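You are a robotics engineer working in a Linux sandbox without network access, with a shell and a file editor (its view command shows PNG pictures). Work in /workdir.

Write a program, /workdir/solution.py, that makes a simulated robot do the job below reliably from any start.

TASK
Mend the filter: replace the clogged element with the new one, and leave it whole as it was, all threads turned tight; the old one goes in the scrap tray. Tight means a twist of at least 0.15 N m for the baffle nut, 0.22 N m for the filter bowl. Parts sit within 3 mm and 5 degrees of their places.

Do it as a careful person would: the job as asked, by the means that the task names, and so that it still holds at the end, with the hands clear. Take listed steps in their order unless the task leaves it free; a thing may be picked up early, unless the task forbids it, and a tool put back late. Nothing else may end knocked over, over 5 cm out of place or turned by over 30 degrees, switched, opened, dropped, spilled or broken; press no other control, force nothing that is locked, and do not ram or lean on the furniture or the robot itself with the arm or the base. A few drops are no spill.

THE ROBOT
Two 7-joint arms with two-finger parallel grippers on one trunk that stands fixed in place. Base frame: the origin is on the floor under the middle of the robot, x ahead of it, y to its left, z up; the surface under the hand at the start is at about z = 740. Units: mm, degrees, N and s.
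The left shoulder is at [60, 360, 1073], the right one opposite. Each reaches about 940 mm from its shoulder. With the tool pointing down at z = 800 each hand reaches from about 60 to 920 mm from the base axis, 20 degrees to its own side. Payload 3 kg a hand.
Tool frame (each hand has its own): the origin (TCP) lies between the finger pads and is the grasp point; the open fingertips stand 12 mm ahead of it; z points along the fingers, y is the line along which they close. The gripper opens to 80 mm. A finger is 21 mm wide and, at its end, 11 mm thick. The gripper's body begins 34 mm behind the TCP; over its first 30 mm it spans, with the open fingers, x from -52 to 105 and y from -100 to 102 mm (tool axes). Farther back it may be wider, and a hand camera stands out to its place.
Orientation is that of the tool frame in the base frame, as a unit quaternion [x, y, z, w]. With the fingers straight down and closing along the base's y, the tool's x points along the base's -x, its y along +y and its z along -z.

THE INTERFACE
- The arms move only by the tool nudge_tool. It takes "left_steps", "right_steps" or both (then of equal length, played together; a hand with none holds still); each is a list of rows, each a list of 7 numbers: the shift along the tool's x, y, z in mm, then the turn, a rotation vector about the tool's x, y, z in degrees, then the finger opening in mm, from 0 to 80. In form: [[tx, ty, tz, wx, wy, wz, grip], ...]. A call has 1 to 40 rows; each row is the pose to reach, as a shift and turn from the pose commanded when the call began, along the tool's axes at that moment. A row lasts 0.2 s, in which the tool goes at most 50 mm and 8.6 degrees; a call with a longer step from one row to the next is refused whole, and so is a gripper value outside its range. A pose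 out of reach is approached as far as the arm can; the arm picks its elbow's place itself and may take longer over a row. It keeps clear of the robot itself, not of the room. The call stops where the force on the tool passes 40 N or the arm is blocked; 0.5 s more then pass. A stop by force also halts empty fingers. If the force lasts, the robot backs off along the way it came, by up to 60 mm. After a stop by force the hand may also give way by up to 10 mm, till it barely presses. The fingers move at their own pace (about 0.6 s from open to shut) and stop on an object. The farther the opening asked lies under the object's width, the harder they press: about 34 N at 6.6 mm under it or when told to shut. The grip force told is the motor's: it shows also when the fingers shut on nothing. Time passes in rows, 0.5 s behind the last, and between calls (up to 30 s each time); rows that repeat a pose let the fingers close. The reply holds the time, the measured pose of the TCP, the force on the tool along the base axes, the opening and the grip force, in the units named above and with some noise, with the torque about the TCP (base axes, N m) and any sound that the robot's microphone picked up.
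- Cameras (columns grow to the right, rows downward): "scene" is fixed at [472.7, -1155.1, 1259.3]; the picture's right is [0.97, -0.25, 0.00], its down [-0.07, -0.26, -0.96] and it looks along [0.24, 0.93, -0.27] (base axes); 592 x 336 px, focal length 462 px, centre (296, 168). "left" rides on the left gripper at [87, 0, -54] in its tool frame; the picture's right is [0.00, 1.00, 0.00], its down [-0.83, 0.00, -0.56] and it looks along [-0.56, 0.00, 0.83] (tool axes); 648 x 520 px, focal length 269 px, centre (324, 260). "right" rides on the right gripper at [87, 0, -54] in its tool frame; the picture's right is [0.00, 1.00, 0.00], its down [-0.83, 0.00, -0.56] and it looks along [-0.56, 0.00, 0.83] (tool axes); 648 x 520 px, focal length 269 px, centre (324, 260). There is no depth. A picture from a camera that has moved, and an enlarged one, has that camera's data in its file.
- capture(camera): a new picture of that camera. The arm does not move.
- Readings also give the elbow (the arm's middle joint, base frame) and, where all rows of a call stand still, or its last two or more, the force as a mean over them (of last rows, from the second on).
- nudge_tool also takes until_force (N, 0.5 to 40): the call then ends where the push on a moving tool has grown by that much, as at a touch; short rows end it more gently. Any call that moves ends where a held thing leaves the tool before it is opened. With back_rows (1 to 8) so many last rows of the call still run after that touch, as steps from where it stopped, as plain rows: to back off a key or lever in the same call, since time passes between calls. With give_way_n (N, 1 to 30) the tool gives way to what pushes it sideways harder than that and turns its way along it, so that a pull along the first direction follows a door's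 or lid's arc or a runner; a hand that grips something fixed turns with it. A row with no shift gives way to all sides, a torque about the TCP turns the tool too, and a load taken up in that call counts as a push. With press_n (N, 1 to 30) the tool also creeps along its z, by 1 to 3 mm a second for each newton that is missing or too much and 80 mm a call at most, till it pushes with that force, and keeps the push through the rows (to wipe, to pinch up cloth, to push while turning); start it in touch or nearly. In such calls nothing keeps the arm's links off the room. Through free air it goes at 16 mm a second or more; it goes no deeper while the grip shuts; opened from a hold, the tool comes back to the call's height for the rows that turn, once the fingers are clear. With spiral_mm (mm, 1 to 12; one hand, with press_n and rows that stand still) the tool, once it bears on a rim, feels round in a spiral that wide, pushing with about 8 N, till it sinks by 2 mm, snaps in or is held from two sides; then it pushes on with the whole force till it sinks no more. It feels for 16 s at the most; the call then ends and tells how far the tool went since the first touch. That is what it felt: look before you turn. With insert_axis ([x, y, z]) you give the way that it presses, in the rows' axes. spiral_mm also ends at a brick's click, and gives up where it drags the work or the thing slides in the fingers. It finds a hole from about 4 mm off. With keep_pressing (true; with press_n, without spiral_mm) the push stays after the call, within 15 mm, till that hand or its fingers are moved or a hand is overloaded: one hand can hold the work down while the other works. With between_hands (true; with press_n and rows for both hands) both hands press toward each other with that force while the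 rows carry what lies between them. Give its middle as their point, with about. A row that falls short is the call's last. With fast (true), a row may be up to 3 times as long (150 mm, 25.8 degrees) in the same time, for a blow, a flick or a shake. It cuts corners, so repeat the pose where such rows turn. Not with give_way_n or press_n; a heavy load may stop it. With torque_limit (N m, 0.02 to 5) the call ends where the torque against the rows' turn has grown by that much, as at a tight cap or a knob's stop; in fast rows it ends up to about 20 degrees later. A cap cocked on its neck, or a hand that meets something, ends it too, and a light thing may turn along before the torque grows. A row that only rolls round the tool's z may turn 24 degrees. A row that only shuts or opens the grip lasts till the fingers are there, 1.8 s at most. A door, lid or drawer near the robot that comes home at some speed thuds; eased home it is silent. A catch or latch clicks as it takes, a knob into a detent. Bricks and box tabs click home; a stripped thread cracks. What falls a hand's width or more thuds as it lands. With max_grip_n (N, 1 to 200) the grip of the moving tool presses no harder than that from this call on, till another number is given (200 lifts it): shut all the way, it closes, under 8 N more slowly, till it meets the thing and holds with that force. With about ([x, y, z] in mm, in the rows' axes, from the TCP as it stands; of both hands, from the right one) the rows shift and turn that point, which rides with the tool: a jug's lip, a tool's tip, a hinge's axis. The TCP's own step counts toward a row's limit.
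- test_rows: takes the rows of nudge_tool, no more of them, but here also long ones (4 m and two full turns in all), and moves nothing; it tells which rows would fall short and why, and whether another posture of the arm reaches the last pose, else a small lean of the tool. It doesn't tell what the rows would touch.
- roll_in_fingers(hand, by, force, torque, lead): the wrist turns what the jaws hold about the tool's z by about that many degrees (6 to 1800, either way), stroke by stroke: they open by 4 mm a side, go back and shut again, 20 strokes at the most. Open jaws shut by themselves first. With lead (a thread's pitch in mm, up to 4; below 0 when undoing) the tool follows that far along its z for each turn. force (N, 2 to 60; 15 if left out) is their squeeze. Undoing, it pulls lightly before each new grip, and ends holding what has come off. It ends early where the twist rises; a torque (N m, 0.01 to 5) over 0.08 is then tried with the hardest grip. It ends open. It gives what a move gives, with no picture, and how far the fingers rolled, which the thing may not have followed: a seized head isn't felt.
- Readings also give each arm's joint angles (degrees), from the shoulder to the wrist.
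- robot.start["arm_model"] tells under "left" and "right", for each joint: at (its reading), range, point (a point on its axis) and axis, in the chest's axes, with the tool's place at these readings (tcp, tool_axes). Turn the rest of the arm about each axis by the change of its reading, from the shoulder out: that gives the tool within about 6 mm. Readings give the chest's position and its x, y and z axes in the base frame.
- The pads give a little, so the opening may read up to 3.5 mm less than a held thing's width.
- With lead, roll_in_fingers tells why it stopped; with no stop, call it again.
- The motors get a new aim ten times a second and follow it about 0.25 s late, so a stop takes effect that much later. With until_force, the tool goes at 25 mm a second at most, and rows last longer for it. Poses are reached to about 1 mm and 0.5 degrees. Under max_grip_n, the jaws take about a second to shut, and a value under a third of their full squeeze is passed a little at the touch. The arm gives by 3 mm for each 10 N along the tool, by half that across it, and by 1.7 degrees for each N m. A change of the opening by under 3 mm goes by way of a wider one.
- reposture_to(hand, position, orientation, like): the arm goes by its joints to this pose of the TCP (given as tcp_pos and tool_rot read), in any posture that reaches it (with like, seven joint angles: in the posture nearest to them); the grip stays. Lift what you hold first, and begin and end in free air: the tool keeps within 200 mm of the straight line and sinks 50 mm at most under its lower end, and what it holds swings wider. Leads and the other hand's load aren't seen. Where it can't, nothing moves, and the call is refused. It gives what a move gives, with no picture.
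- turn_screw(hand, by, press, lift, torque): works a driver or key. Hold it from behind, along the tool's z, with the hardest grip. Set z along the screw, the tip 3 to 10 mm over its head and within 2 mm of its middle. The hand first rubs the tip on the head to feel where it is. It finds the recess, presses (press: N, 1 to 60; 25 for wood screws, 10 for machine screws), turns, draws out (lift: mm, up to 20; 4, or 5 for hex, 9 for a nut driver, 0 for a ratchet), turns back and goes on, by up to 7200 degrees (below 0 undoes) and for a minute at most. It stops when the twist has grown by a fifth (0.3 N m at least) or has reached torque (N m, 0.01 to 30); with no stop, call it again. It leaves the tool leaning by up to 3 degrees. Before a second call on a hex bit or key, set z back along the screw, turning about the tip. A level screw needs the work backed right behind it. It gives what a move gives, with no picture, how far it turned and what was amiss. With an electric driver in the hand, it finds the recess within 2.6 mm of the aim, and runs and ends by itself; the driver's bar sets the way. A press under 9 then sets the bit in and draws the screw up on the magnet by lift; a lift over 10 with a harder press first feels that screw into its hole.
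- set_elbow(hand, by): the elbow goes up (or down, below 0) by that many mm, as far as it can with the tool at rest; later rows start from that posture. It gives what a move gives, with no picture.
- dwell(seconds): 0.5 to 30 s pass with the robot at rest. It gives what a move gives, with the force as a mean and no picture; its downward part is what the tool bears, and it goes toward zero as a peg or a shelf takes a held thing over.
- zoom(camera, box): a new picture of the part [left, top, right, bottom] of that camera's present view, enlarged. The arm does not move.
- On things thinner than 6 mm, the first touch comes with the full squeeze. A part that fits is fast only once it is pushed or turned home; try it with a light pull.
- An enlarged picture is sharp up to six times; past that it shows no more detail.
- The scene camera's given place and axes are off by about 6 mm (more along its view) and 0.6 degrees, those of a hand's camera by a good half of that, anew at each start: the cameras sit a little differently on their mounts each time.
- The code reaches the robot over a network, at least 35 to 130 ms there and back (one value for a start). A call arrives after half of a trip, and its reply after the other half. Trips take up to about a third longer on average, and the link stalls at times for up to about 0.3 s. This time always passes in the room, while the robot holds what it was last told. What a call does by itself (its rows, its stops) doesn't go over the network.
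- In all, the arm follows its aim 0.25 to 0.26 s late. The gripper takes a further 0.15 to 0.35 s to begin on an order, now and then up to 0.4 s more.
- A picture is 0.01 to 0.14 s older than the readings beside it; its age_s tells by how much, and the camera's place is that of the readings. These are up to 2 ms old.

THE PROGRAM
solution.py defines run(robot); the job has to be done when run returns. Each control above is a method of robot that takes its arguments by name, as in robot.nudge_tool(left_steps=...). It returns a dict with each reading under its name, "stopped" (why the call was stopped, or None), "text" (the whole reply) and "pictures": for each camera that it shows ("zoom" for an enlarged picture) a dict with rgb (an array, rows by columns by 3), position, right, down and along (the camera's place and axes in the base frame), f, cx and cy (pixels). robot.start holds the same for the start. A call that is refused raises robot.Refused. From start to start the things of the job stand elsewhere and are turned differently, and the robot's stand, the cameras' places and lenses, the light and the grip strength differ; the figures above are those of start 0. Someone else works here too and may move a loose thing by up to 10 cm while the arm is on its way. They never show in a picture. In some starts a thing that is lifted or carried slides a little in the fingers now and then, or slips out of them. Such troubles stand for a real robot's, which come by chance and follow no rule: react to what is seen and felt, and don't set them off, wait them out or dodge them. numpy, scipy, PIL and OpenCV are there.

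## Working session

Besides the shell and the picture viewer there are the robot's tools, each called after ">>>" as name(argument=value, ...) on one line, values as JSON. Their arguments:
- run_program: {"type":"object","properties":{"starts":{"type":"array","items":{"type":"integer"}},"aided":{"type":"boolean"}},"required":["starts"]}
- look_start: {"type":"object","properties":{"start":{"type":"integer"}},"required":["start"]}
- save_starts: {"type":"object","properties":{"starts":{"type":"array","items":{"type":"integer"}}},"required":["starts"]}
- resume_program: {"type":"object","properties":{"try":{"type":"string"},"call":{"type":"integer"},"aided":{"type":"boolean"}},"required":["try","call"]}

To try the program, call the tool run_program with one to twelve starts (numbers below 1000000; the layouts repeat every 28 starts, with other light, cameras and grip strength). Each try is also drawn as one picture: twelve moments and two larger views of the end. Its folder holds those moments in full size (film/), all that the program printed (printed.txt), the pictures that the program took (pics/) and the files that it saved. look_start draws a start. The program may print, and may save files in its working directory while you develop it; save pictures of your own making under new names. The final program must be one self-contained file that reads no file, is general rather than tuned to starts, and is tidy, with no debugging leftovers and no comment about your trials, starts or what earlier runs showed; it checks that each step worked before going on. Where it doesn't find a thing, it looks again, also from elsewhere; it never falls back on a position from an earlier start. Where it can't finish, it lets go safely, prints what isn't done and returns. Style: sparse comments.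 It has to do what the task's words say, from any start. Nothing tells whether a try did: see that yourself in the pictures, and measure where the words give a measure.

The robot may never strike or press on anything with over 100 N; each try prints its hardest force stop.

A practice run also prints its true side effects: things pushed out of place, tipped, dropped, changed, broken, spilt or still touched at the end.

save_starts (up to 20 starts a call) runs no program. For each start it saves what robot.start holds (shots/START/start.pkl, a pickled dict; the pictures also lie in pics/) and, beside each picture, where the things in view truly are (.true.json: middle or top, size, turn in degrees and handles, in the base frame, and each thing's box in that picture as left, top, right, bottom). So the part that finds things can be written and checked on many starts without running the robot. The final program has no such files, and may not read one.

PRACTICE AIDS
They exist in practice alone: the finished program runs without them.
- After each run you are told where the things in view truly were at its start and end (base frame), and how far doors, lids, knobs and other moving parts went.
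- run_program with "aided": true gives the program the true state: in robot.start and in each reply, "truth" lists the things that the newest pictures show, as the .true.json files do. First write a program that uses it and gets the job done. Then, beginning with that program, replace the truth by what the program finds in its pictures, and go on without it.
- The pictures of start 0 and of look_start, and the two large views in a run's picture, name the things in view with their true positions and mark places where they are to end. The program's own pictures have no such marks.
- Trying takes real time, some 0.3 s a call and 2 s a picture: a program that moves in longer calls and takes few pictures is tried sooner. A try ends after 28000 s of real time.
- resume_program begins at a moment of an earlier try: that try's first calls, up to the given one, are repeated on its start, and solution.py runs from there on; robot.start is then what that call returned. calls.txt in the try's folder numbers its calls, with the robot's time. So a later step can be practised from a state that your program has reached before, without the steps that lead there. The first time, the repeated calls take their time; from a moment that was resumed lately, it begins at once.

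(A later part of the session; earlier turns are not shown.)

>>> run_program(starts=[17,11,23,6,22,25,27,8,3,13,19,26], aided=true)

```text
start 17: the program ran to its end; ended at 1216 s after 463 calls; force stops 0; side effects: none; picture: runs/023_start17/film.png
truly, at the start (base frame, mm): new element middle [784.0, -246.0, 758.0], turned -23.0 degrees; baffle nut middle [730.0, 10.0, 852.0], turned -90.0 degrees; filter bowl middle [730.0, 10.0, 847.0], turned -90.0 degrees; bowl guard middle [730.0, 10.0, 834.0], turned -90.0 degrees; clogged element middle [730.0, 10.0, 824.0], turned -90.0 degrees; flt scrap top [869.0, -66.0, 744.0], turned 5.0 degrees; front cap middle [689.0, -385.0, 766.0], turned -90.0 degrees; black barrel middle [802.0, -373.0, 809.0], turned 0.0 degrees; buffer ring middle [695.0, -455.0, 766.0], turned 0.0 degrees; piston rod middle [802.0, -452.0, 843.0], turned 0.0 degrees; barrel board middle [740.0, -410.0, 752.0], turned -90.0 degrees; rear cap middle [693.0, -580.0, 837.0], turned -90.0 degrees
truly, at the end (base frame, mm): new element middle [731.0, 10.0, 824.0], turned 18.0 degrees; baffle nut middle [730.0, 10.0, 852.0], turned -108.0 degrees; filter bowl middle [730.0, 10.0, 848.0], turned -71.0 degrees; bowl guard middle [730.0, 10.0, 834.0], turned -91.0 degrees; clogged element middle [871.0, -65.0, 762.0], turned -78.0 degrees; flt scrap top [869.0, -65.0, 744.0], turned 5.0 degrees; front cap middle [689.0, -385.0, 766.0], turned -90.0 degrees; buffer ring middle [695.0, -455.0, 766.0], turned 0.0 degrees; rear cap middle [693.0, -580.0, 837.0], turned -90.0 degrees; barrel board middle [740.0, -410.0, 752.0], turned -90.0 degrees; black barrel middle [802.0, -373.0, 809.0], turned 0.0 degrees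; piston rod middle [802.0, -452.0, 843.0], turned 0.0 degrees

start 11: the program ran to its end; ended at 1517 s after 472 calls; force stops 1, the hardest at 40 N; side effects: none; picture: runs/023_start11/film.png
truly, at the start (base frame, mm): new element middle [834.0, -88.0, 758.0], turned 153.0 degrees; baffle nut middle [730.0, 10.0, 852.0], turned -90.0 degrees; filter bowl middle [730.0, 10.0, 847.0], turned -90.0 degrees; bowl guard middle [730.0, 10.0, 834.0], turned -90.0 degrees; clogged element middle [730.0, 10.0, 824.0], turned -90.0 degrees; flt scrap top [830.0, 200.0, 744.0], turned -90.0 degrees; front cap middle [689.0, -385.0, 766.0], turned -90.0 degrees; spares block middle [820.0, -170.0, 751.0], turned -90.0 degrees; black barrel middle [802.0, -373.0, 809.0], turned 0.0 degrees; scrap tray middle [830.0, 200.0, 755.0], turned -90.0 degrees; buffer ring middle [695.0, -455.0, 766.0], turned 0.0 degrees; barrel board middle [740.0, -410.0, 752.0], turned -90.0 degrees; piston rod middle [802.0, -452.0, 843.0], turned 0.0 degrees
truly, at the end (base frame, mm): new element middle [730.0, 10.0, 824.0], turned 149.0 degrees; baffle nut middle [595.0, -66.0, 753.0], turned 40.0 degrees; filter bowl middle [689.0, -151.0, 791.0], turned -90.0 degrees; bowl guard middle [599.0, 113.0, 778.0], turned -89.0 degrees; clogged element middle [832.0, 196.0, 762.0], turned -104.0 degrees; flt scrap top [830.0, 200.0, 744.0], turned -90.0 degrees; front cap middle [689.0, -385.0, 766.0], turned -90.0 degrees; buffer ring middle [695.0, -455.0, 766.0], turned 0.0 degrees; rear cap middle [693.0, -580.0, 837.0], turned -90.0 degrees; barrel board middle [740.0, -410.0, 752.0], turned -90.0 degrees; black barrel middle [802.0, -373.0, 809.0],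 turned 0.0 degrees; piston rod middle [802.0, -452.0, 843.0], turned 0.0 degrees

start 23: the program ran to its end; ended at 1308 s after 478 calls; force stops 0; side effects: none; picture: runs/023_start23/film.png
truly, at the start (base frame, mm): new element middle [802.0, -124.0, 758.0], turned 155.0 degrees; baffle nut middle [730.0, -90.0, 852.0], turned -90.0 degrees; filter bowl middle [730.0, -90.0, 847.0], turned -90.0 degrees; bowl guard middle [730.0, -90.0, 834.0], turned -90.0 degrees; clogged element middle [730.0, -90.0, 824.0], turned -90.0 degrees; flt scrap top [830.0, 100.0, 744.0], turned -90.0 degrees; front cap middle [689.0, -485.0, 766.0], turned -90.0 degrees
truly, at the end (base frame, mm): new element middle [730.0, -91.0, 824.0], turned -128.0 degrees; baffle nut middle [730.0, -90.0, 852.0], turned -109.0 degrees; filter bowl middle [730.0, -90.0, 848.0], turned -80.0 degrees; bowl guard middle [730.0, -90.0, 834.0], turned -90.0 degrees; clogged element middle [831.0, 100.0, 762.0], turned -75.0 degrees; flt scrap top [830.0, 100.0, 744.0], turned -90.0 degrees; front cap middle [689.0, -485.0, 766.0], turned -90.0 degrees; buffer ring middle [695.0, -555.0, 766.0], turned 0.0 degrees; black barrel middle [802.0, -473.0, 809.0], turned 0.0 degrees; barrel board middle [740.0, -510.0, 752.0], turned -90.0 degrees

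start 6: the program ran to its end; ended at 613 s after 205 calls; force stops 0; side effects: none; picture: runs/023_start6/film.png
truly, at the start (base frame, mm): new element middle [666.0, -64.0, 758.0], turned -132.0 degrees; baffle nut middle [730.0, -90.0, 852.0], turned -90.0 degrees; filter bowl middle [730.0, -90.0, 847.0], turned -90.0 degrees; bowl guard middle [730.0, -90.0, 834.0], turned -90.0 degrees; clogged element middle [730.0, -90.0, 824.0], turned -90.0 degrees; flt scrap top [830.0, 100.0, 744.0], turned -90.0 degrees; front cap middle [689.0, -485.0, 766.0], turned -90.0 degrees; black barrel middle [802.0, -473.0, 809.0], turned 0.0 degrees; scrap tray middle [830.0, 100.0, 755.0], turned -90.0 degrees; buffer ring middle [695.0, -555.0, 766.0], turned 0.0 degrees; barrel board middle [740.0, -510.0, 752.0], turned -90.0 degrees; piston rod middle [802.0, -552.0, 843.0], turned 0.0 degrees; spares block middle [820.0, -270.0, 751.0], turned -90.0 degrees
truly, at the end (base frame, mm): new element middle [666.0, -64.0, 758.0], turned -132.0 degrees; baffle nut middle [730.0, -90.0, 852.0], turned -90.0 degrees; filter bowl middle [628.0, -145.0, 764.0], turned -45.0 degrees; bowl guard middle [719.0, -255.0, 778.0], turned -89.0 degrees; clogged element middle [730.0, -90.0, 824.0], turned -90.0 degrees; flt scrap top [830.0, 100.0, 744.0], turned -90.0 degrees; front cap middle [689.0, -485.0, 766.0], turned -90.0 degrees; buffer ring middle [695.0, -555.0, 766.0], turned 0.0 degrees; black barrel middle [802.0, -473.0, 809.0], turned 0.0 degrees; barrel board middle [740.0, -510.0, 752.0], turned -90.0 degrees

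start 22: the program ran to its end; ended at 1350 s after 525 calls; force stops 0; side effects: none; picture: runs/023_start22/film.png
truly, at the start (base frame, mm): new element middle [802.0, -72.0, 758.0], turned 136.0 degrees; baffle nut middle [730.0, -90.0, 852.0], turned -90.0 degrees; filter bowl middle [730.0, -90.0, 847.0], turned -90.0 degrees; bowl guard middle [730.0, -90.0, 834.0], turned -90.0 degrees; clogged element middle [730.0, -90.0, 824.0], turned -90.0 degrees; flt scrap top [830.0, 100.0, 744.0], turned -90.0 degrees; front cap middle [689.0, -485.0, 766.0], turned -90.0 degrees
truly, at the end (base frame, mm): new element middle [730.0, -89.0, 824.0], turned 121.0 degrees; baffle nut middle [730.0, -90.0, 852.0], turned -61.0 degrees; filter bowl middle [730.0, -90.0, 847.0], turned -76.0 degrees; bowl guard middle [730.0, -90.0, 834.0], turned -30.0 degrees; clogged element middle [831.0, 98.0, 762.0], turned -76.0 degrees; flt scrap top [830.0, 100.0, 744.0], turned -90.0 degrees; front cap middle [689.0, -485.0, 766.0], turned -90.0 degrees; buffer ring middle [695.0, -555.0, 766.0], turned 0.0 degrees; black barrel middle [802.0, -473.0, 809.0], turned 0.0 degrees; barrel board middle [740.0, -510.0, 752.0], turned -90.0 degrees

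start 25: the program ran to its end; ended at 858 s after 332 calls; force stops 0; side effects: none; picture: runs/023_start25/film.png
truly, at the start (base frame, mm): new element middle [823.0, -296.0, 758.0], turned 160.0 degrees; baffle nut middle [730.0, -40.0, 852.0], turned -90.0 degrees; filter bowl middle [730.0, -40.0, 847.0], turned -90.0 degrees; bowl guard middle [730.0, -40.0, 834.0], turned -90.0 degrees; clogged element middle [730.0, -40.0, 824.0], turned -90.0 degrees; flt scrap top [830.0, 150.0, 744.0], turned -90.0 degrees; front cap middle [689.0, -435.0, 766.0], turned -90.0 degrees
truly, at the end (base frame, mm): new element middle [823.0, -296.0, 758.0], turned 160.0 degrees; baffle nut middle [730.0, -40.0, 852.0], turned -90.0 degrees; filter bowl middle [606.0, 142.0, 764.0], turned 22.0 degrees; bowl guard middle [673.0, -197.0, 778.0], turned -90.0 degrees; clogged element middle [730.0, -40.0, 824.0], turned -90.0 degrees; flt scrap top [830.0, 150.0, 744.0], turned -90.0 degrees; front cap middle [689.0, -435.0, 766.0], turned -90.0 degrees; buffer ring middle [695.0, -505.0, 766.0], turned 0.0 degrees; black barrel middle [802.0, -423.0, 809.0], turned 0.0 degrees; barrel board middle [740.0, -460.0, 752.0], turned -90.0 degrees; piston rod middle [802.0, -502.0, 843.0], turned 0.0 degrees; rear cap middle [693.0, -630.0, 837.0], turned -90.0 degrees

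start 27: the program ran to its end; ended at 1174 s after 365 calls; force stops 1, the hardest at 47 N; side effects: none; picture: runs/023_start27/film.png
truly, at the start (base frame, mm): new element middle [830.0, -171.0, 758.0], turned -128.0 degrees; baffle nut middle [730.0, -90.0, 852.0], turned -90.0 degrees; filter bowl middle [730.0, -90.0, 847.0], turned -90.0 degrees; bowl guard middle [730.0, -90.0, 834.0], turned -90.0 degrees; clogged element middle [730.0, -90.0, 824.0], turned -90.0 degrees; flt scrap top [830.0, 100.0, 744.0], turned -90.0 degrees; scrap tray middle [830.0, 100.0, 755.0], turned -90.0 degrees
truly, at the end (base frame, mm): new element middle [830.0, -171.0, 758.0], turned -128.0 degrees; baffle nut middle [730.0, -90.0, 852.0], turned -90.0 degrees; filter bowl middle [709.0, -2.0, 769.0], turned -168.0 degrees; bowl guard middle [626.0, -220.0, 778.0], turned -89.0 degrees; clogged element middle [730.0, -90.0, 824.0], turned -90.0 degrees; flt scrap top [830.0, 100.0, 744.0], turned -90.0 degrees; front cap middle [689.0, -485.0, 766.0], turned -90.0 degrees; buffer ring middle [695.0, -555.0, 766.0], turned 0.0 degrees; black barrel middle [802.0, -473.0, 809.0], turned 0.0 degrees; barrel board middle [740.0, -510.0, 752.0], turned -90.0 degrees

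start 8: the program ran to its end; ended at 2531 s after 894 calls; force stops 1, the hardest at 49 N; side effects: flt bowl on the floor; picture: runs/023_start8/film.png
truly, at the start (base frame, mm): new element middle [727.0, -239.0, 758.0], turned -151.0 degrees; baffle nut middle [730.0, -40.0, 852.0], turned -90.0 degrees; filter bowl middle [730.0, -40.0, 847.0], turned -90.0 degrees; bowl guard middle [730.0, -40.0, 834.0], turned -90.0 degrees; clogged element middle [730.0, -40.0, 824.0], turned -90.0 degrees; flt scrap top [830.0, 150.0, 744.0], turned -90.0 degrees; black barrel middle [802.0, -423.0, 809.0], turned 0.0 degrees; front cap middle [689.0, -435.0, 766.0], turned -90.0 degrees; buffer ring middle [695.0, -505.0, 766.0], turned 0.0 degrees; piston rod middle [802.0, -502.0, 843.0], turned 0.0 degrees; barrel board middle [740.0, -460.0, 752.0], turned -90.0 degrees; spares block middle [820.0, -220.0, 751.0], turned -90.0 degrees; scrap tray middle [830.0, 150.0, 755.0], turned -90.0 degrees
truly, at the end (base frame, mm): new element middle [730.0, -39.0, 824.0], turned -143.0 degrees; baffle nut middle [730.0, -40.0, 852.0], turned -108.0 degrees; filter bowl middle [387.0, -60.0, 24.0], turned 44.0 degrees; bowl guard middle [694.0, 123.0, 778.0], turned -77.0 degrees; clogged element middle [830.0, 148.0, 762.0], turned -90.0 degrees; flt scrap top [830.0, 150.0, 744.0], turned -90.0 degrees; front cap middle [689.0, -435.0, 766.0], turned -90.0 degrees; buffer ring middle [695.0, -505.0, 766.0], turned 0.0 degrees; black barrel middle [802.0, -423.0, 809.0], turned 0.0 degrees; barrel board middle [740.0, -460.0, 752.0], turned -90.0 degrees; piston rod middle [802.0, -502.0, 843.0], turned 0.0 degrees; rear cap middle [693.0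, -630.0, 837.0], turned -90.0 degrees

start 3: the program ran to its end; ended at 208 s after 113 calls; force stops 0; side effects: flt guard on the floor; picture: runs/023_start3/film.png
truly, at the start (base frame, mm): new element middle [888.0, -249.0, 758.0], turned 47.0 degrees; baffle nut middle [730.0, -40.0, 852.0], turned -90.0 degrees; filter bowl middle [730.0, -40.0, 847.0], turned -90.0 degrees; bowl guard middle [730.0, -40.0, 834.0], turned -90.0 degrees; clogged element middle [730.0, -40.0, 824.0], turned -90.0 degrees; flt scrap top [830.0, 150.0, 744.0], turned -90.0 degrees; scrap tray middle [830.0, 150.0, 755.0], turned -90.0 degrees
truly, at the end (base frame, mm): new element middle [888.0, -249.0, 758.0], turned 47.0 degrees; baffle nut middle [730.0, -40.0, 852.0], turned -90.0 degrees; filter bowl middle [730.0, -40.0, 847.0], turned -90.0 degrees; clogged element middle [730.0, -40.0, 824.0], turned -90.0 degrees; flt scrap top [830.0, 150.0, 744.0], turned -90.0 degrees; front cap middle [689.0, -435.0, 766.0], turned -90.0 degrees; buffer ring middle [695.0, -505.0, 766.0], turned 0.0 degrees; black barrel middle [802.0, -423.0, 809.0], turned 0.0 degrees; barrel board middle [740.0, -460.0, 752.0], turned -90.0 degrees; piston rod middle [802.0, -502.0, 843.0], turned 0.0 degrees; rear cap middle [693.0, -630.0, 837.0], turned -90.0 degrees

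start 13: the program ran to its end; ended at 1350 s after 556 calls; force stops 0; side effects: none; picture: runs/023_start13/film.png
truly, at the start (base frame, mm): new element middle [652.0, -104.0, 752.0], turned 80.0 degrees; baffle nut middle [730.0, -90.0, 852.0], turned -90.0 degrees; filter bowl middle [730.0, -90.0, 847.0], turned -90.0 degrees; bowl guard middle [730.0, -90.0, 834.0], turned -90.0 degrees; clogged element middle [730.0, -90.0, 824.0], turned -90.0 degrees; flt scrap top [830.0, 100.0, 744.0], turned -90.0 degrees; front cap middle [689.0, -485.0, 766.0], turned -90.0 degrees; black barrel middle [802.0, -473.0, 809.0], turned 0.0 degrees; scrap tray middle [830.0, 100.0, 755.0], turned -90.0 degrees; spares block middle [820.0, -270.0, 751.0], turned -90.0 degrees
truly, at the end (base frame, mm): new element middle [729.0, -90.0, 824.0], turned -35.0 degrees; baffle nut middle [730.0, -90.0, 852.0], turned -108.0 degrees; filter bowl middle [730.0, -90.0, 847.0], turned 44.0 degrees; bowl guard middle [730.0, -90.0, 834.0], turned -88.0 degrees; clogged element middle [831.0, 102.0, 762.0], turned -92.0 degrees; flt scrap top [830.0, 100.0, 744.0], turned -90.0 degrees; front cap middle [689.0, -485.0, 766.0], turned -90.0 degrees; buffer ring middle [695.0, -555.0, 766.0], turned 0.0 degrees; black barrel middle [802.0, -473.0, 809.0], turned 0.0 degrees; barrel board middle [740.0, -510.0, 752.0], turned -90.0 degrees

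start 19: the program ran to its end; ended at 1233 s after 409 calls; force stops 1, the hardest at 40 N; side effects: flt baffle on the floor; picture: runs/023_start19/film.png
truly, at the start (base frame, mm): new element middle [708.0, 105.0, 758.0], turned 164.0 degrees; baffle nut middle [730.0, 10.0, 852.0], turned -90.0 degrees; filter bowl middle [730.0, 10.0, 847.0], turned -90.0 degrees; bowl guard middle [730.0, 10.0, 834.0], turned -90.0 degrees; clogged element middle [730.0, 10.0, 824.0], turned -90.0 degrees; flt scrap top [830.0, -36.0, 744.0], turned -93.0 degrees; black barrel middle [802.0, -373.0, 809.0], turned 0.0 degrees; front cap middle [689.0, -385.0, 766.0], turned -90.0 degrees; piston rod middle [802.0, -452.0, 843.0], turned 0.0 degrees; buffer ring middle [695.0, -455.0, 766.0], turned 0.0 degrees; barrel board middle [740.0, -410.0, 752.0], turned -90.0 degrees; spares block middle [820.0, -170.0, 751.0], turned -90.0 degrees; scrap tray middle [830.0, -36.0, 755.0], turned -93.0 degrees; rear cap middle [693.0, -580.0, 837.0], turned -90.0 degrees
truly, at the end (base frame, mm): new element middle [708.0, 105.0, 758.0], turned 164.0 degrees; baffle nut middle [337.0, 86.0, 13.0], turned -55.0 degrees; filter bowl middle [791.0, 215.0, 791.0], turned -8.0 degrees; bowl guard middle [678.0, -147.0, 778.0], turned -90.0 degrees; clogged element middle [730.0, 10.0, 824.0], turned -90.0 degrees; flt scrap top [830.0, -36.0, 744.0], turned -93.0 degrees; front cap middle [689.0, -385.0, 766.0], turned -90.0 degrees; buffer ring middle [695.0, -455.0, 766.0], turned 0.0 degrees; rear cap middle [693.0, -580.0, 837.0], turned -90.0 degrees; barrel board middle [740.0, -410.0, 752.0], turned -90.0 degrees; black barrel middle [802.0, -373.0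, 809.0], turned 0.0 degrees; piston rod middle [802.0, -452.0, 843.0], turned 0.0 degrees

start 26: the program ran to its end; ended at 1456 s after 548 calls; force stops 0; side effects: none; picture: runs/023_start26/film.png
truly, at the start (base frame, mm): new element middle [731.0, -207.0, 772.0], turned -38.0 degrees; baffle nut middle [730.0, -90.0, 852.0], turned -90.0 degrees; filter bowl middle [730.0, -90.0, 847.0], turned -90.0 degrees; bowl guard middle [730.0, -90.0, 834.0], turned -90.0 degrees; clogged element middle [730.0, -90.0, 824.0], turned -90.0 degrees; flt scrap top [830.0, 100.0, 744.0], turned -90.0 degrees; front cap middle [689.0, -485.0, 766.0], turned -90.0 degrees; black barrel middle [802.0, -473.0, 809.0], turned 0.0 degrees; spares block middle [754.0, -233.0, 751.0], turned -113.0 degrees; buffer ring middle [695.0, -555.0, 766.0], turned 0.0 degrees; barrel board middle [740.0, -510.0, 752.0], turned -90.0 degrees; piston rod middle [802.0, -552.0, 843.0], turned 0.0 degrees
truly, at the end (base frame, mm): new element middle [730.0, -91.0, 824.0], turned -37.0 degrees; baffle nut middle [730.0, -90.0, 852.0], turned -48.0 degrees; filter bowl middle [730.0, -90.0, 847.0], turned -124.0 degrees; bowl guard middle [730.0, -90.0, 834.0], turned -91.0 degrees; clogged element middle [828.0, 99.0, 762.0], turned -34.0 degrees; flt scrap top [830.0, 100.0, 744.0], turned -90.0 degrees; front cap middle [689.0, -485.0, 766.0], turned -90.0 degrees; buffer ring middle [695.0, -555.0, 766.0], turned 0.0 degrees; black barrel middle [802.0, -473.0, 809.0], turned 0.0 degrees; barrel board middle [740.0, -510.0, 752.0], turned -90.0 degrees
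```

```bash
cd /workdir; cat > tr.sh <<'EOF'
#!/bin/bash
for d in runs/$1_*; do echo "== $d"; grep -E "Trouble|Stopped|Error|END|LOCATED" $d/log.txt | sed -E 's/Trouble on the way to /T: /; s/Not done.*//; s/ +/ /g' | cut -c1-150 | uniq -c | sed -E 's/^ +1 //'; done
EOF
chmod +x tr.sh; ./tr.sh 023
```

```text
== runs/023_start11
T: take off the bowl guard: the bowl guard slipped from the fingers.
 t123 LOCATED bowl guard [729.7 9.6 834.6] t0 s0.78 axis [ 0. 0. 100.] T[730, 10, 835] t0 y-90
T: take off the bowl guard: the bowl guard slipped from the fingers.
 t156 LOCATED bowl guard [730.4 10.3 833.4] t0 s0.73 axis [ 0. 0. 100.] T[731, 10, 834] t0 y-90
T: take off the baffle nut: the baffle nut slipped from the fingers.
 t557 LOCATED baffle nut [619.6 -69.3 763.6] t0 s0.80 axis [ 0. 0. 100.] T[620, -70, 749] t180 y-128
T: take off the baffle nut: the fingers shut to 0 mm, which is not the baffle nut.
 t615 LOCATED baffle nut [624.1 1.7 761.1] t0 s0.93 axis [ 0. 0. 100.] T[624, 0, 749] t180 y-117
T: fit the baffle nut: the baffle nut did not run home in 2940 degrees ().
 t978 LOCATED baffle nut [730.7 8.3 858.8] t35 s0.87 axis [ 43. -39. 82.] T[730, 10, 852] t180 y169
T: fit the baffle nut: the baffle nut did not run home in 2930 degrees ().
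 t1238 LOCATED baffle nut [728.8 6.8 857.6] t40 s0.86 axis [-11. -63. 77.] T[730, 9, 852] t180 y119
T: fit the baffle nut: the baffle nut is not where it was.
 t1265 LOCATED baffle nut [728.6 6.4 857.4] t43 s0.85 axis [-15. -67. 73.] T[730, 9, 852] t180 y119
T: fit the baffle nut: the baffle nut is not where it was.
 t1291 LOCATED baffle nut [730.2 9.7 849.9] t180 s0.94 axis [ 0. 0. -100.] T[730, 9, 852] t180 y119
T: fit the baffle nut: the baffle nut is not where it was.
 t1373 LOCATED baffle nut [617.2 -71.6 748.7] t169 s0.97 axis [ -9. -16. -98.] T[618, -71, 749] t180 y179
T: fit the baffle nut: something is in the way.
 t1420 LOCATED baffle nut [617.1 -71.7 749.5] t180 s0.87 axis [ 0. 0. -100.] T[618, -71, 749] t180 y179
T: fit the baffle nut: the baffle nut is not where it was.
 t1495 LOCATED baffle nut [594.8 -65. 751.8] t106 s0.87 axis [ 93. -22. -28.] T[595, -66, 753] t108 y40
T: fit the baffle nut: something is in the way.
Stopped: 8 tries to fit the baffle nut failed. 
END t 1517.4 cpu 163.277565756
== runs/023_start13
T: take off the bowl guard: the bowl guard slipped from the fingers.
 t124 LOCATED bowl guard [ 703.1 -293.5 768.5] t90 s0.99 axis [ 46. -89. -0.] T[703, -294, 769] t90 y-152
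T: take off the baffle nut: the baffle nut slipped from the fingers.
 t562 LOCATED baffle nut [ 611.7 -147.4 749.5] t0 s1.00 axis [ 0. 0. 100.] T[611, -148, 749] t0 y-76
T: take off the baffle nut: the fingers shut to 0 mm, which is not the baffle nut.
 t621 LOCATED baffle nut [ 606. -217.1 749.5] t0 s0.99 axis [ 0. 0. 100.] T[605, -217, 749] t0 y-79
T: fit the new element: the new element slipped from the fingers.
 t755 LOCATED new element [583.7 -55.8 758. ] t0 s0.90 axis [ 0. 0. 100.] T[583, -57, 758] t0 y-33
T: fit the bowl guard: the bowl guard slipped from the fingers.
 t1292 LOCATED bowl guard [ 641.7 -326.4 778. ] t0 s0.82 axis [ 0. 0. 100.] T[642, -327, 778] t0 y-69
 t1338 LOCATED clogged element [831.1 103.9 758. ] t0 s0.82 axis [ 0. 0. 100.] T[831, 102, 762] t0 y-92
END t 1349.8 cpu 89.113083911
== runs/023_start17
T: take off the bowl guard: the bowl guard slipped from the fingers.
 t156 LOCATED bowl guard [729.9 0.7 899.3] t15 s0.68 axis [ -1. -26. 96.] T[729, 1, 900] t15 y-81
T: fit the new element: the new element slipped from the fingers.
 t650 LOCATED new element [751. -81.1 758. ] t0 s0.95 axis [ 0. 0. 100.] T[751, -81, 758] t0 y17
 t1204 LOCATED clogged element [870.3 -64.3 758. ] t0 s0.89 axis [ 0. 0. 100.] T[871, -65, 762] t0 y-78
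END t 1216.1 cpu 63.3882011
== runs/023_start19
T: take off the filter bowl: the filter bowl slipped from the fingers.
 t267 LOCATED filter bowl [730.3 9.5 852.9] t0 s0.81 axis [ 0. 0. 100.] T[730, 10, 854] t0 y-30
T: take off the filter bowl: the filter bowl slipped from the fingers.
 t351 LOCATED filter bowl [750.3 26.7 876.8] t37 s0.70 axis [48. 37. 79.] T[751, 27, 876] t37 y-24
T: take off the baffle nut: the baffle nut slipped from the fingers.
T: take off the baffle nut: the right arm did not arrive (stopped in row 2 (right hand): the force on the tool passed its limit at 40 N (the readings 
Stopped: the baffle nut was not found. 
END t 1233.4 cpu 415.928168255
== runs/023_start22
T: take off the bowl guard: the bowl guard slipped from the fingers.
 t123 LOCATED bowl guard [ 696.6 -245.2 768.5] t90 s0.97 axis [ 34. -94. -0.] T[697, -247, 769] t90 y-161
T: take off the baffle nut: the baffle nut slipped from the fingers.
 t523 LOCATED baffle nut [ 589.4 -117.3 749.5] t0 s0.99 axis [ 0. 0. 100.] T[590, -117, 749] t0 y-98
T: take off the baffle nut: the baffle nut is not where it was.
 t572 LOCATED baffle nut [ 571.3 -191.6 749.5] t0 s0.97 axis [ 0. 0. 100.] T[571, -193, 749] t0 y-94
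T: fit the bowl guard: the bowl guard slipped from the fingers.
 t1290 LOCATED bowl guard [740.7 -68.9 898.7] t34 s0.89 axis [26. 50. 83.] T[741, -69, 899] t34 y-33
 t1338 LOCATED clogged element [832.4 97.6 758. ] t0 s0.79 axis [ 0. 0. 100.] T[831, 98, 762] t0 y-76
END t 1350.1 cpu 101.385799318
== runs/023_start23
T: take off the filter bowl: the filter bowl slipped from the fingers.
 t333 LOCATED filter bowl [ 640.7 -259.4 764. ] t90 s0.71 axis [ 37. -93. 0.] T[641, -260, 764] t90 y-159
T: fit the new element: the new element slipped from the fingers.
 t677 LOCATED new element [ 805.7 -152. 753.5] t90 s0.88 axis [ 35. -94. 0.] T[805, -152, 752] t90 y-159
T: fit the bowl guard: the bowl guard slipped from the fingers.
 t1251 LOCATED bowl guard [727.8 -89.9 835. ] t0 s0.73 axis [ 0. 0. 100.] T[730, -90, 835] t0 y-76
 t1297 LOCATED clogged element [831.6 102.1 758. ] t0 s0.93 axis [ 0. 0. 100.] T[831, 100, 762] t0 y-75
END t 1308.3 cpu 115.423896228
== runs/023_start25
T: take off the bowl guard: the bowl guard slipped from the fingers.
 t121 LOCATED bowl guard [ 669.3 -206.4 778. ] t0 s0.88 axis [ 0. 0. 100.] T[670, -206, 778] t0 y-90
T: take off the filter bowl: the filter bowl slipped from the fingers.
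 t596 LOCATED filter bowl [737.2 -64.8 750.4] t22 s0.59 axis [-15. -34. 93.] T[606, 142, 764] t90 y22
T: take off the filter bowl: the filter bowl is not where it was.
 t634 LOCATED filter bowl [739. -61. 751.5] t29 s0.61 axis [-18. -45. 88.] T[606, 142, 764] t90 y22
T: take off the filter bowl: the filter bowl is not where it was.
 t673 LOCATED filter bowl [738.3 -63. 751.9] t26 s0.66 axis [-20. -40. 90.] T[606, 142, 764] t90 y22
T: take off the filter bowl: something is in the way.
 t710 LOCATED filter bowl [737.7 -60.6 751.8] t28 s0.61 axis [-17. -44. 88.] T[606, 142, 764] t90 y22
T: take off the filter bowl: the filter bowl is not where it was.
 t749 LOCATED filter bowl [738.1 -60.9 751.1] t28 s0.62 axis [-17. -43. 89.] T[606, 142, 764] t90 y22
T: take off the filter bowl: something is in the way.
 t788 LOCATED filter bowl [738.8 -61.4 752.8] t28 s0.63 axis [-21. -42. 88.] T[606, 142, 764] t90 y22
T: take off the filter bowl: something is in the way.
 t826 LOCATED filter bowl [738.2 -60.8 752.4] t28 s0.62 axis [-16. -44. 89.] T[606, 142, 764] t90 y22
T: take off the filter bowl: the filter bowl is not where it was.
Stopped: 8 tries to take off the filter bowl failed. 
END t 857.8 cpu 407.353581309
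== runs/023_start26
T: take off the baffle nut: the baffle nut slipped from the fingers.
 t559 LOCATED baffle nut [ 739.3 -418.2 753.7] t50 s0.67 axis [-25. 72. 65.] T[739, -418, 753] t108 y67
T: put the clogged element in the scrap tray: the clogged element slipped from the fingers.
 t649 LOCATED clogged element [779.8 3.1 758. ] t0 s0.92 axis [ 0. 0. 100.] T[779, 2, 758] t0 y-84
T: fit the filter bowl: the filter bowl slipped from the fingers.
 t1077 LOCATED filter bowl [ 702.5 -175.9 764. ] t90 s0.80 axis [-96. -26. 0.] T[702, -177, 765] t94 y84
T: fit the filter bowl: the filter bowl is not where it was.
 t1157 LOCATED filter bowl [623. -77.2 791. ] t0 s0.86 axis [ 0. 0. 100.] T[623, -77, 791] t0 y-125
T: fit the bowl guard: the bowl guard slipped from the fingers.
 t1366 LOCATED bowl guard [699. 87.2 768.5] t90 s1.00 axis [85. 52. 0.] T[698, 88, 769] t90 y-59
 t1444 LOCATED clogged element [828.1 97.6 758. ] t0 s0.86 axis [ 0. 0. 100.] T[828, 99, 762] t0 y-34
END t 1456.0 cpu 180.837873971
== runs/023_start27
T: take off the filter bowl: the filter bowl slipped from the fingers.
 t486 LOCATED filter bowl [734.6 -59.1 746.6] t17 s0.60 axis [-28. 7. 96.] T[701, 0, 768] t84 y-155
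T: take off the filter bowl: the right arm did not arrive (stopped in row 1 (right hand): the force on the tool passed its limit at 47 N (the readings
 t535 LOCATED filter bowl [733.9 -58.6 745.4] t17 s0.63 axis [-28. 6. 96.] T[703, 0, 768] t84 y-158
T: take off the filter bowl: the right arm did not arrive (out of reach).
 t942 LOCATED filter bowl [709.3 -2.7 764. ] t90 s0.68 axis [ 10. -100. 0.] T[709, -2, 769] t84 y-168
T: take off the filter bowl: something is in the way.
 t989 LOCATED filter bowl [710.1 -1.7 764. ] t90 s0.63 axis [ 11. -99. 0.] T[709, -2, 769] t84 y-168
T: take off the filter bowl: something is in the way.
 t1038 LOCATED filter bowl [712.1 -1.3 764. ] t90 s0.69 axis [ 17. -98. 0.] T[709, -2, 769] t84 y-168
T: take off the filter bowl: something is in the way.
 t1086 LOCATED filter bowl [708.5 -0.8 764. ] t90 s0.60 axis [ 12. -99. 0.] T[709, -2, 769] t84 y-168
T: take off the filter bowl: something is in the way.
 t1135 LOCATED filter bowl [710.7 -1.3 764. ] t90 s0.61 axis [ 18. -98. 0.] T[709, -2, 769] t84 y-168
T: take off the filter bowl: something is in the way.
Stopped: 8 tries to take off the filter bowl failed. 
END t 1173.7 cpu 706.313151997
== runs/023_start3
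T: take off the bowl guard: the right arm did not arrive (INJECTED SLIP).
T: take off the bowl guard: the bowl guard slipped from the fingers.
Stopped: the bowl guard was not found. 
END t 208.2 cpu 38.497298589
== runs/023_start6
T: take off the filter bowl: the filter bowl slipped from the fingers.
 t361 LOCATED filter bowl [ 629.2 -144.8 764. ] t90 s0.86 axis [70. 71. 0.] T[628, -145, 764] t90 y-45
T: take off the filter bowl: something is in the way.
 t399 LOCATED filter bowl [ 628.1 -145.3 764. ] t90 s0.86 axis [71. 71. 0.] T[628, -145, 764] t90 y-45
T: take off the filter bowl: something is in the way.
 t436 LOCATED filter bowl [ 629.2 -144.4 764. ] t90 s0.86 axis [70. 71. 0.] T[628, -145, 764] t90 y-45
T: take off the filter bowl: something is in the way.
 t474 LOCATED filter bowl [ 628.4 -144.9 764. ] t90 s0.85 axis [70. 72. 0.] T[628, -145, 764] t90 y-45
T: take off the filter bowl: something is in the way.
 t511 LOCATED filter bowl [ 628.6 -144.2 764. ] t90 s0.86 axis [70. 72. 0.] T[628, -145, 764] t90 y-45
T: take off the filter bowl: something is in the way.
 t547 LOCATED filter bowl [ 628.4 -145.7 764. ] t90 s0.87 axis [70. 71. 0.] T[628, -145, 764] t90 y-45
T: take off the filter bowl: something is in the way.
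 t585 LOCATED filter bowl [ 629. -144.4 764. ] t90 s0.88 axis [71. 71. 0.] T[628, -145, 764] t90 y-45
T: take off the filter bowl: something is in the way.
Stopped: 8 tries to take off the filter bowl failed. 
END t 613.2 cpu 214.797481434
== runs/023_start8
T: take off the bowl guard: the bowl guard slipped from the fingers.
 t146 LOCATED bowl guard [701.8 131.1 768.5] t90 s0.99 axis [89. 46. -0.] T[703, 131, 769] t90 y-63
T: take off the filter bowl: the filter bowl slipped from the fingers.
 t336 LOCATED filter bowl [ 600.7 -144.3 791. ] t0 s0.91 axis [ 0. 0. 100.] T[601, -144, 791] t0 y-29
T: take off the baffle nut: the baffle nut slipped from the fingers.
 t590 LOCATED baffle nut [596.2 35.2 734.6] t161 s1.00 axis [-25. 22. -94.] T[598, 34, 749] t0 y-68
T: take off the baffle nut: something is in the way.
 t623 LOCATED baffle nut [596.9 32.8 749.5] t0 s1.00 axis [ 0. 0. 100.] T[598, 34, 749] t0 y-68
T: put the clogged element in the scrap tray: the clogged element slipped from the fingers.
 t696 LOCATED clogged element [728.8 -39.6 823.6] t0 s0.95 axis [ 0. 0. 100.] T[730, -40, 824] t0 y-91
T: fit the new element: the new element did not sink into place.
 t801 LOCATED new element [ 731.5 -207.2 758. ] t0 s0.90 axis [ 0. 0. 100.] T[732, -207, 758] t0 y-158
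T: fit the filter bowl: the filter bowl slipped from the fingers.
 t1585 LOCATED filter bowl [720.7 -69.7 754.9] t22 s0.56 axis [ 33. -17. 93.] T[387, -60, 24] t90 y44
T: fit the filter bowl: the filter bowl is not where it was.
 t1726 LOCATED filter bowl [725.5 -69.8 749.9] t21 s0.66 axis [ 31. -18. 93.] T[387, -60, 24] t90 y44
T: fit the filter bowl: the filter bowl is not where it was.
 t1776 LOCATED filter bowl [725.1 -71.5 747.9] t18 s0.61 axis [ 29. -12. 95.] T[387, -60, 24] t90 y44
T: fit the filter bowl: the filter bowl is not where it was.
T: fit the filter bowl: the right arm did not arrive (stopped in row 2 (right hand): the force on the tool passed its limit at 49 N (the readings are 
 t2088 LOCATED filter bowl [738. -0.3 760.2] t23 s0.64 axis [-34. -21. 92.] T[387, -60, 24] t90 y44
T: fit the filter bowl: the filter bowl is not where it was.
 t2456 LOCATED filter bowl [733.6 -7.5 745.2] t15 s0.60 axis [-25. 7. 97.] T[387, -60, 24] t90 y44
T: fit the filter bowl: something is in the way.
 t2501 LOCATED filter bowl [732.5 -8.1 747.6] t14 s0.50 axis [-24. 7. 97.] T[387, -60, 24] t90 y44
T: fit the filter bowl: the filter bowl is not where it was.
Stopped: 8 tries to fit the filter bowl failed. 
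END t 2530.7 cpu 1000.304510553
```

```bash
cd /workdir && grep -E "plan|touch|INJ|left the|limit" runs/023_start6/log.txt | cut -c1-150 | sed -n 3,16p; echo; grep -E "plan|touch|INJ|left the|limit|examine" runs/023_start27/log.txt | cut -c1-150 | sed -n 4,40p; echo; grep -hE "INJ|left the|limit" runs/023_start{3,19,8,11}/log.txt | cut -c1-120; grep -B3 "limit at" runs/023_start{19,8,11}/log.txt | cut -c1-170 | grep -v Trouble
```

```text
  t119 #62 plan filter bowl right [729.5 -89.9 867. ] yaw 165 [0. 0.] -> [ 590. -182.  791.] spot
   t254 r [590.5, -182.3, 894.9] w0.0 F[0, 0, 0] INJECTED SLIP 
  t361 #121 plan filter bowl right [ 643.3 -130.6  764. ] yaw 42 [ -7.8 -27.8] -> [ 590. -182.  791.] spot
   t386 r [650.8, -102.3, 822.2] w68.6 F[0, 0, 2] row 6: touch 
  t399 #134 plan filter bowl right [ 642.2 -131.1  764. ] yaw 42 [ -7.9 -27.8] -> [ 590. -182.  791.] spot
   t423 r [650.2, -103.6, 820.4] w68.8 F[0, 0, 1] row 6: touch 
  t436 #147 plan filter bowl right [ 643.3 -130.2  764. ] yaw 42 [ -7.8 -27.8] -> [ 590. -182.  791.] spot
   t461 r [652.0, -101.7, 822.0] w68.8 F[0, 0, 1] row 6: touch 
  t474 #160 plan filter bowl right [ 642.3 -130.6  764. ] yaw 42 [ -7.6 -27.9] -> [ 590. -182.  791.] spot
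   t498 r [648.9, -102.4, 821.6] w68.8 F[-1, -1, 0] row 6: touch 
  t511 #173 plan filter bowl right [ 642.6 -129.8  764. ] yaw 43 [ -7.5 -27.9] -> [ 590. -182.  791.] spot
   t534 r [649.0, -100.4, 821.1] w69.5 F[0, 0, 0] row 6: touch 
  t547 #186 plan filter bowl right [ 642.4 -131.4  764. ] yaw 42 [ -7.7 -27.9] -> [ 590. -182.  791.] spot
   t572 r [651.0, -102.5, 821.3] w69.1 F[0, 0, 0] row 6: touch 

  t117 #62 plan filter bowl right [730.4 -90.2 867. ] yaw 165 [0. 0.] -> [654.  58. 791.] spot
   t243 r [654.7, 58.7, 953.5] w0.0 F[0, 0, 0] INJECTED SLIP 
  t262 examine filter bowl [654.7  58.3 791. ] t0 s0.00 -> [671.1  81.9 799.9] t36 s0.04 T[701, 0, 768] t84 y-155
  t362 examine filter bowl [715.2 -15.2 750. ] t40 s0.75 -> [715.9 -22.4 746.1] t27 s0.43 T[701, 0, 768] t84 y-155
  t395 examine filter bowl [723.1 -82.1 742.8] t34 s0.41 -> [697.9 -18.1 742.5] t39 s0.57 T[701, 0, 768] t84 y-155
  t486 examine filter bowl [738.1 -62.  749.8] t28 s0.39 -> [734.6 -59.1 746.6] t17 s0.60 T[701, 0, 768] t84 y-155
  t486 #151 plan filter bowl right [728.9 -57.7 765.7] yaw 100 [ 26.  -48.5] -> [654.  58. 791.] spot
   t515 r [705.3, -14.8, 802.7] w68.7 F[0, 0, 1] row 10: touch 
   t518 r [712.8, -18.9, 802.2] w68.7 F[-2, 0, 6] row 1: the force on the tool passed its limit at 47 N (the readings are from after the stop) 
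Trouble on the way to take off the filter bowl: the right arm did not arrive (stopped in row 1 (right hand): the force on the tool passed its limit at
  t535 examine filter bowl [735.8 -60.3 746.6] t17 s0.60 -> [733.9 -58.6 745.4] t17 s0.63 T[703, 0, 768] t84 y-158
  t535 #171 plan filter bowl right [728.3 -57.4 764.6] yaw 101 [ 26.4 -47.9] -> [654.  58. 791.] spot
   t562 r [704.1, -14.3, 800.7] w68.8 F[-1, 0, 0] row 10: touch 
  t582 examine filter bowl [736.  -58.5 745.4] t17 s0.63 -> [714.8 -19.2 744.1] t36 s0.60 T[709, -2, 769] t84 y-168
  t626 examine filter bowl [710.1  -2.6 768.6] t82 s0.70 -> [708.9  -1.4 764. ] t90 s0.61 T[709, -2, 769] t84 y-168
  t703 examine filter bowl [744.2 -96.6 820.7] t20 s0.34 -> [712.7 -18.5 745.9] t37 s0.61 T[709, -2, 769] t84 y-168
  t738 examine filter bowl [716.7 -46.2 727.5] t1 s0.30 -> [707.2  -1.6 764. ] t90 s0.38 T[709, -2, 769] t84 y-168
  t822 examine filter bowl [733.7 -63.  748. ] t23 s0.37 -> [716.2 -17.2 743.1] t38 s0.61 T[709, -2, 769] t84 y-168
  t912 examine filter bowl [713.5 -20.  743.6] t35 s0.79 -> [709.3  -2.7 764. ] t90 s0.68 T[709, -2, 769] t84 y-168
  t942 examine filter bowl [ 727.  -126.6  746.9] t17 s0.52 -> [ 724.8 -121.9  742.8] t19 s0.62 T[709, -2, 769] t84 y-168
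  t966 #285 plan filter bowl left [711.3 -22.6 764. ] yaw -81 [11.5 26.5] -> [702.  74. 791.] spot
   t972 l [699.4, -49.7, 838.9] w68.9 F[0, 0, 0] row 4: touch 
  t989 examine filter bowl [709.3  -2.7 764. ] t90 s0.68 -> [710.1  -1.7 764. ] t90 s0.63 T[709, -2, 769] t84 y-168
  t1016 #303 plan filter bowl left [712.3 -21.6 764. ] yaw -80 [11.2 26.7] -> [702.  74. 791.] spot
   t1021 l [701.7, -47.1, 838.6] w68.9 F[0, 1, 1] row 4: touch 
  t1038 examine filter bowl [710.1  -1.7 764. ] t90 s0.63 -> [712.1  -1.3 764. ] t90 s0.69 T[709, -2, 769] t84 y-168
  t1063 #322 plan filter bowl left [715.6 -21.  764. ] yaw -77 [ 9.4 27.3] -> [702.  74. 791.] spot
   t1068 l [706.2, -48.5, 840.5] w68.9 F[0, 0, 0] row 4: touch 
  t1086 examine filter bowl [712.1  -1.3 764. ] t90 s0.69 -> [708.5  -0.8 764. ] t90 s0.60 T[709, -2, 769] t84 y-168
  t1113 #340 plan filter bowl left [710.8 -20.7 764. ] yaw -80 [10.9 26.8] -> [702.  74. 791.] spot
   t1118 l [699.3, -48.1, 838.9] w68.9 F[0, 0, 1] row 4: touch 
  t1135 examine filter bowl [708.5  -0.8 764. ] t90 s0.60 -> [710.7  -1.3 764. ] t90 s0.61 T[709, -2, 769] t84 y-168
  t1162 #359 plan filter bowl left [714.2 -21.  764. ] yaw -77 [ 9.4 27.3] -> [702.  74. 791.] spot
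   t1167 l [706.0, -50.1, 840.2] w68.9 F[0, 0, 0] row 4: touch 

   t104 r [729.4, -40.6, 883.7] w55.7 F[0, 0, 0] INJECTED SLIP 
Trouble on the way to take off the bowl guard: the right arm did not arrive (INJECTED SLIP).
   t109 r [625.5, -121.2, 992.8] w41.2 F[0, 0, 1] row 7: the held thing left the tool ['heard: thud']
   t252 r [730.7, 9.6, 953.2] w0.0 F[-1, 0, 0] INJECTED SLIP 
   t338 r [727.1, 9.3, 953.5] w11.1 F[0, 0, 0] row 3: the held thing left the tool 
   t608 r [585.7, 157.4, 894.5] w0.0 F[0, 0, 0] INJECTED SLIP ['heard: thud']
   t800 r [728.9, -524.1, 914.0] w79.7 F[-5, 4, 2] row 2: the force on the tool passed its limit at 40 N (the readings a
Trouble on the way to take off the baffle nut: the right arm did not arrive (stopped in row 2 (right hand): the force on
   t112 r [629.6, 93.5, 905.0] w0.1 F[0, 0, 0] INJECTED SLIP 
   t324 r [598.9, -144.9, 875.8] w0.0 F[0, 0, 0] INJECTED SLIP 
   t574 r [588.2, 33.7, 828.9] w0.2 F[0, 0, 0] row 15: the held thing left the tool 
   t680 l [730.5, -40.3, 905.2] w0.2 F[-1, 0, 0] INJECTED SLIP 
   t1185 r [711.0, -55.0, 955.3] w0.0 F[0, 0, 1] INJECTED SLIP ['heard: thud']
   t1971 r [706.5, -552.8, 919.0] w80.0 F[3, 1, 3] row 2: the force on the tool passed its limit at 49 N (the readings a
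Trouble on the way to fit the filter bowl: the right arm did not arrive (stopped in row 2 (right hand): the force on the
   t108 r [728.4, 8.8, 989.8] w27.2 F[-1, 0, 0] row 5: the held thing left the tool 
   t142 r [731.6, 11.2, 971.0] w0.2 F[0, 0, 0] INJECTED SLIP 
   t541 r [591.7, -61.5, 800.8] w0.0 F[0, 0, 1] INJECTED SLIP 
   t1400 l [613.3, -74.1, 758.2] w52.9 F[0, 0, 0] row 5: the force on the tool passed its limit at 40 N (the readings ar
runs/023_start19/log.txt-  t687 examine baffle nut [ 792.1 -369.2  770.7] t20 s0.37 -> [ 798.4 -356.6  790.5] t44 s0.32 T[337, 86, 13] t108 y-55(old)
runs/023_start19/log.txt-  t705 examine baffle nut [692.9  43.2 749.4] t74 s0.36 -> [699.2  64.6 744.7] t12 s0.40 T[337, 86, 13] t108 y-55(old)
runs/023_start19/log.txt-  t727 examine baffle nut [763.  -39.2 747.8] t17 s0.36 -> [763.4 -39.  745.5] t30 s0.37 T[337, 86, 13] t108 y-55(old)
runs/023_start19/log.txt:   t800 r [728.9, -524.1, 914.0] w79.7 F[-5, 4, 2] row 2: the force on the tool passed its limit at 40 N (the readings are from after the stop) 
--
runs/023_start8/log.txt-  t1813 examine filter bowl [725.1 -71.5 747.9] t18 s0.61 -> [741.8  -4.4 754.4] t24 s0.53 T[387, -60, 24] t90 y44
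runs/023_start8/log.txt-  t1875 examine filter bowl [ 667.2 -454.6  740.2] t40 s0.39 -> [ 672.3 -445.5  739.3] t23 s0.49 T[387, -60, 24] t90 y44
runs/023_start8/log.txt-  t1898 examine filter bowl [733.  -64.5 752.2] t25 s0.38 -> [736.1 -67.9 755.6] t18 s0.57 T[387, -60, 24] t90 y44
runs/023_start8/log.txt:   t1971 r [706.5, -552.8, 919.0] w80.0 F[3, 1, 3] row 2: the force on the tool passed its limit at 49 N (the readings are from after the stop) 
--
runs/023_start11/log.txt-  t1373 LOCATED baffle nut [617.2 -71.6 748.7] t169 s0.97 axis [ -9. -16. -98.] T[618, -71, 749] t180 y179
runs/023_start11/log.txt-  t1387 #400 plan baffle nut left [616.4 -73.  755.5] yaw -146 [45.4 22.8] -> [696.  218.  749.5] spot
runs/023_start11/log.txt-  t1396 confirm baffle nut [617.2 -71.6 748.7] -> [619.  -71.6 748.7] t169 s0.85 T[618, -71, 749] t180 y179 
runs/023_start11/log.txt:   t1400 l [613.3, -74.1, 758.2] w52.9 F[0, 0, 0] row 5: the force on the tool passed its limit at 40 N (the readings are from after the stop) 
```

```bash
cd /workdir && awk '/Done: put the clogged/{f=1} /Done: fit the new/{f=0} f' runs/023_start8/log.txt | cut -c1-190 | head -12; grep -hE "engaged|rolled T|twists" runs/023_*/log.txt | paste - - - | cut -c1-230 | sed -E 's/T\[[0-9, -]+\] t0//g; s/ +/ /g'; for d in runs/023_*; do echo $d $(grep -o "fingers rolled: -[0-9]*" $d/log.txt | sed 's/fingers rolled: //' | tr '\n' ' ') $(grep -c "come off" $d/log.txt); done; grep -E "plan clogged|deliver" runs/023_start17/log.txt | sed -n 5,9p
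```

```text
Done: put the clogged element in the scrap tray.
  t745 #274 plan new element right [ 726.7 -240.5  767. ] yaw 0 [0. 0.] -> [729.1 -40.2 824. ] goal
  t751 confirm new element [ 726.7 -240.5  758. ] -> [ 725.4 -240.2  758. ] t0 s0.64 T[727, -239, 758] t0 y-151 
  t760 deliver [729.3 -40.2 832.9] yaw -0 [ 0. -0.]
   t768 r [728.2, -39.1, 845.4] w24.6 F[0, 0, 0] row 17: touch 
  t768 down? False new element [728.  -39.1 836.6] seen [728.  -39.3 823.9] t0 s0.24 T[730, -40, 824] t1 y-159
   t775 r [728.1, -41.3, 846.5] w24.6 F[0, 1, 1] row 4: it sank and bears again, or is held from two sides ['went: [-1.8, -1.5, -0.3]']
  t775 down? False new element [728.  -41.2 837.7] seen [728.  -40.7 843.6] t1 s0.14 T[729, -41, 825] t2 y-157
Trouble on the way to fit the new element: the new element did not sink into place.
  t776 deliver [ 730.2 -208.   766.9] yaw -0 [ 0. -0.]
   t786 r [731.5, -206.2, 779.0] w24.6 F[0, 0, 0] row 28: touch 
  t786 down? True new element [ 731.2 -206.2  770.2] seen [ 731.2 -205.8  758. ] t0 s0.54 T[732, -206, 758] t0 y-158
 engaged T[731, 10, 852] t180 y-148	 engaged T[731, 10, 852] t180 y169	 engaged y-80
 rolled y-92	 twists [0, -4, -6, -8, -9, 0, 1, 4, 8, 9, 11, 21, 20] y-108	 engaged y45
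 rolled y45	 twists [-1, 35, 35] y44	 engaged y-83
 rolled y-93	 twists [0, 1, -1, -4, -7, -8, -14, -5, 1, 7, 7, 15, 15, 21, 20] y-108	 engaged y-75
 rolled y-69	 twists [-1, 38, 34] y-71	 engaged y-37
 rolled y-48	 twists [0, -5, -9, -10, -9, 5, 8, 9, 6, 11, 23, 29] y-61	 engaged y-75
 rolled y-75	 twists [0, 32, 18, 19, 25, 46] y-76	 engaged y-82
 rolled y-92	 twists [-1, -4, -8, -11, -11, 0, -2, 7, 4, 7, 19, 11, 25] y-109	 engaged y-79
 rolled y-77	 twists [0, 36, 36] y-80	 engaged y-22
 rolled y-30	 twists [0, 8, 6, 8, 13, 17, 19, 27] y-48	 engaged y-123
 rolled y-123	 twists [0, 37, 96] y-124	 engaged y-83
 rolled y-95	 twists [0, 6, -1, -5, -9, -9, -14, 3, 6, 8, 16, 14, 21, 26] y-108	
runs/023_start11 -790 -350 -790 -720 -710 2
runs/023_start13 -791 -349 -90 -970 -900 -350 0
runs/023_start17 -791 -349 -790 -900 -530 1
runs/023_start19 -781 -359 -67 -960 -710 -540 2
runs/023_start22 -791 -349 -970 -900 -350 2
runs/023_start23 -790 -350 -820 -720 -680 1
runs/023_start25 -810 -330 -90 0
runs/023_start26 -790 -350 -970 -900 -350 1
runs/023_start27 -791 -349 1
runs/023_start3 0
runs/023_start6 -791 -349 1
runs/023_start8 -781 -359 -970 -900 -350 1
  t553 #161 plan clogged element right [730.7   9.9 833. ] yaw 15 [0. 0.] -> [ 590. -220.  758.] spot
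  t566 deliver [ 590.1 -220.   766.7] yaw 15 [0.1 0. ]
  t582 #179 plan clogged element right [ 589.3 -220.2  767. ] yaw 165 [29.  -7.8] -> [870.3 -65.1 762. ] goal
  t597 deliver [870.1 -65.1 771.5] yaw 180 [29.9  0. ]
  t632 deliver [731.    9.9 833.1] yaw -15 [-0.1  0. ]
```

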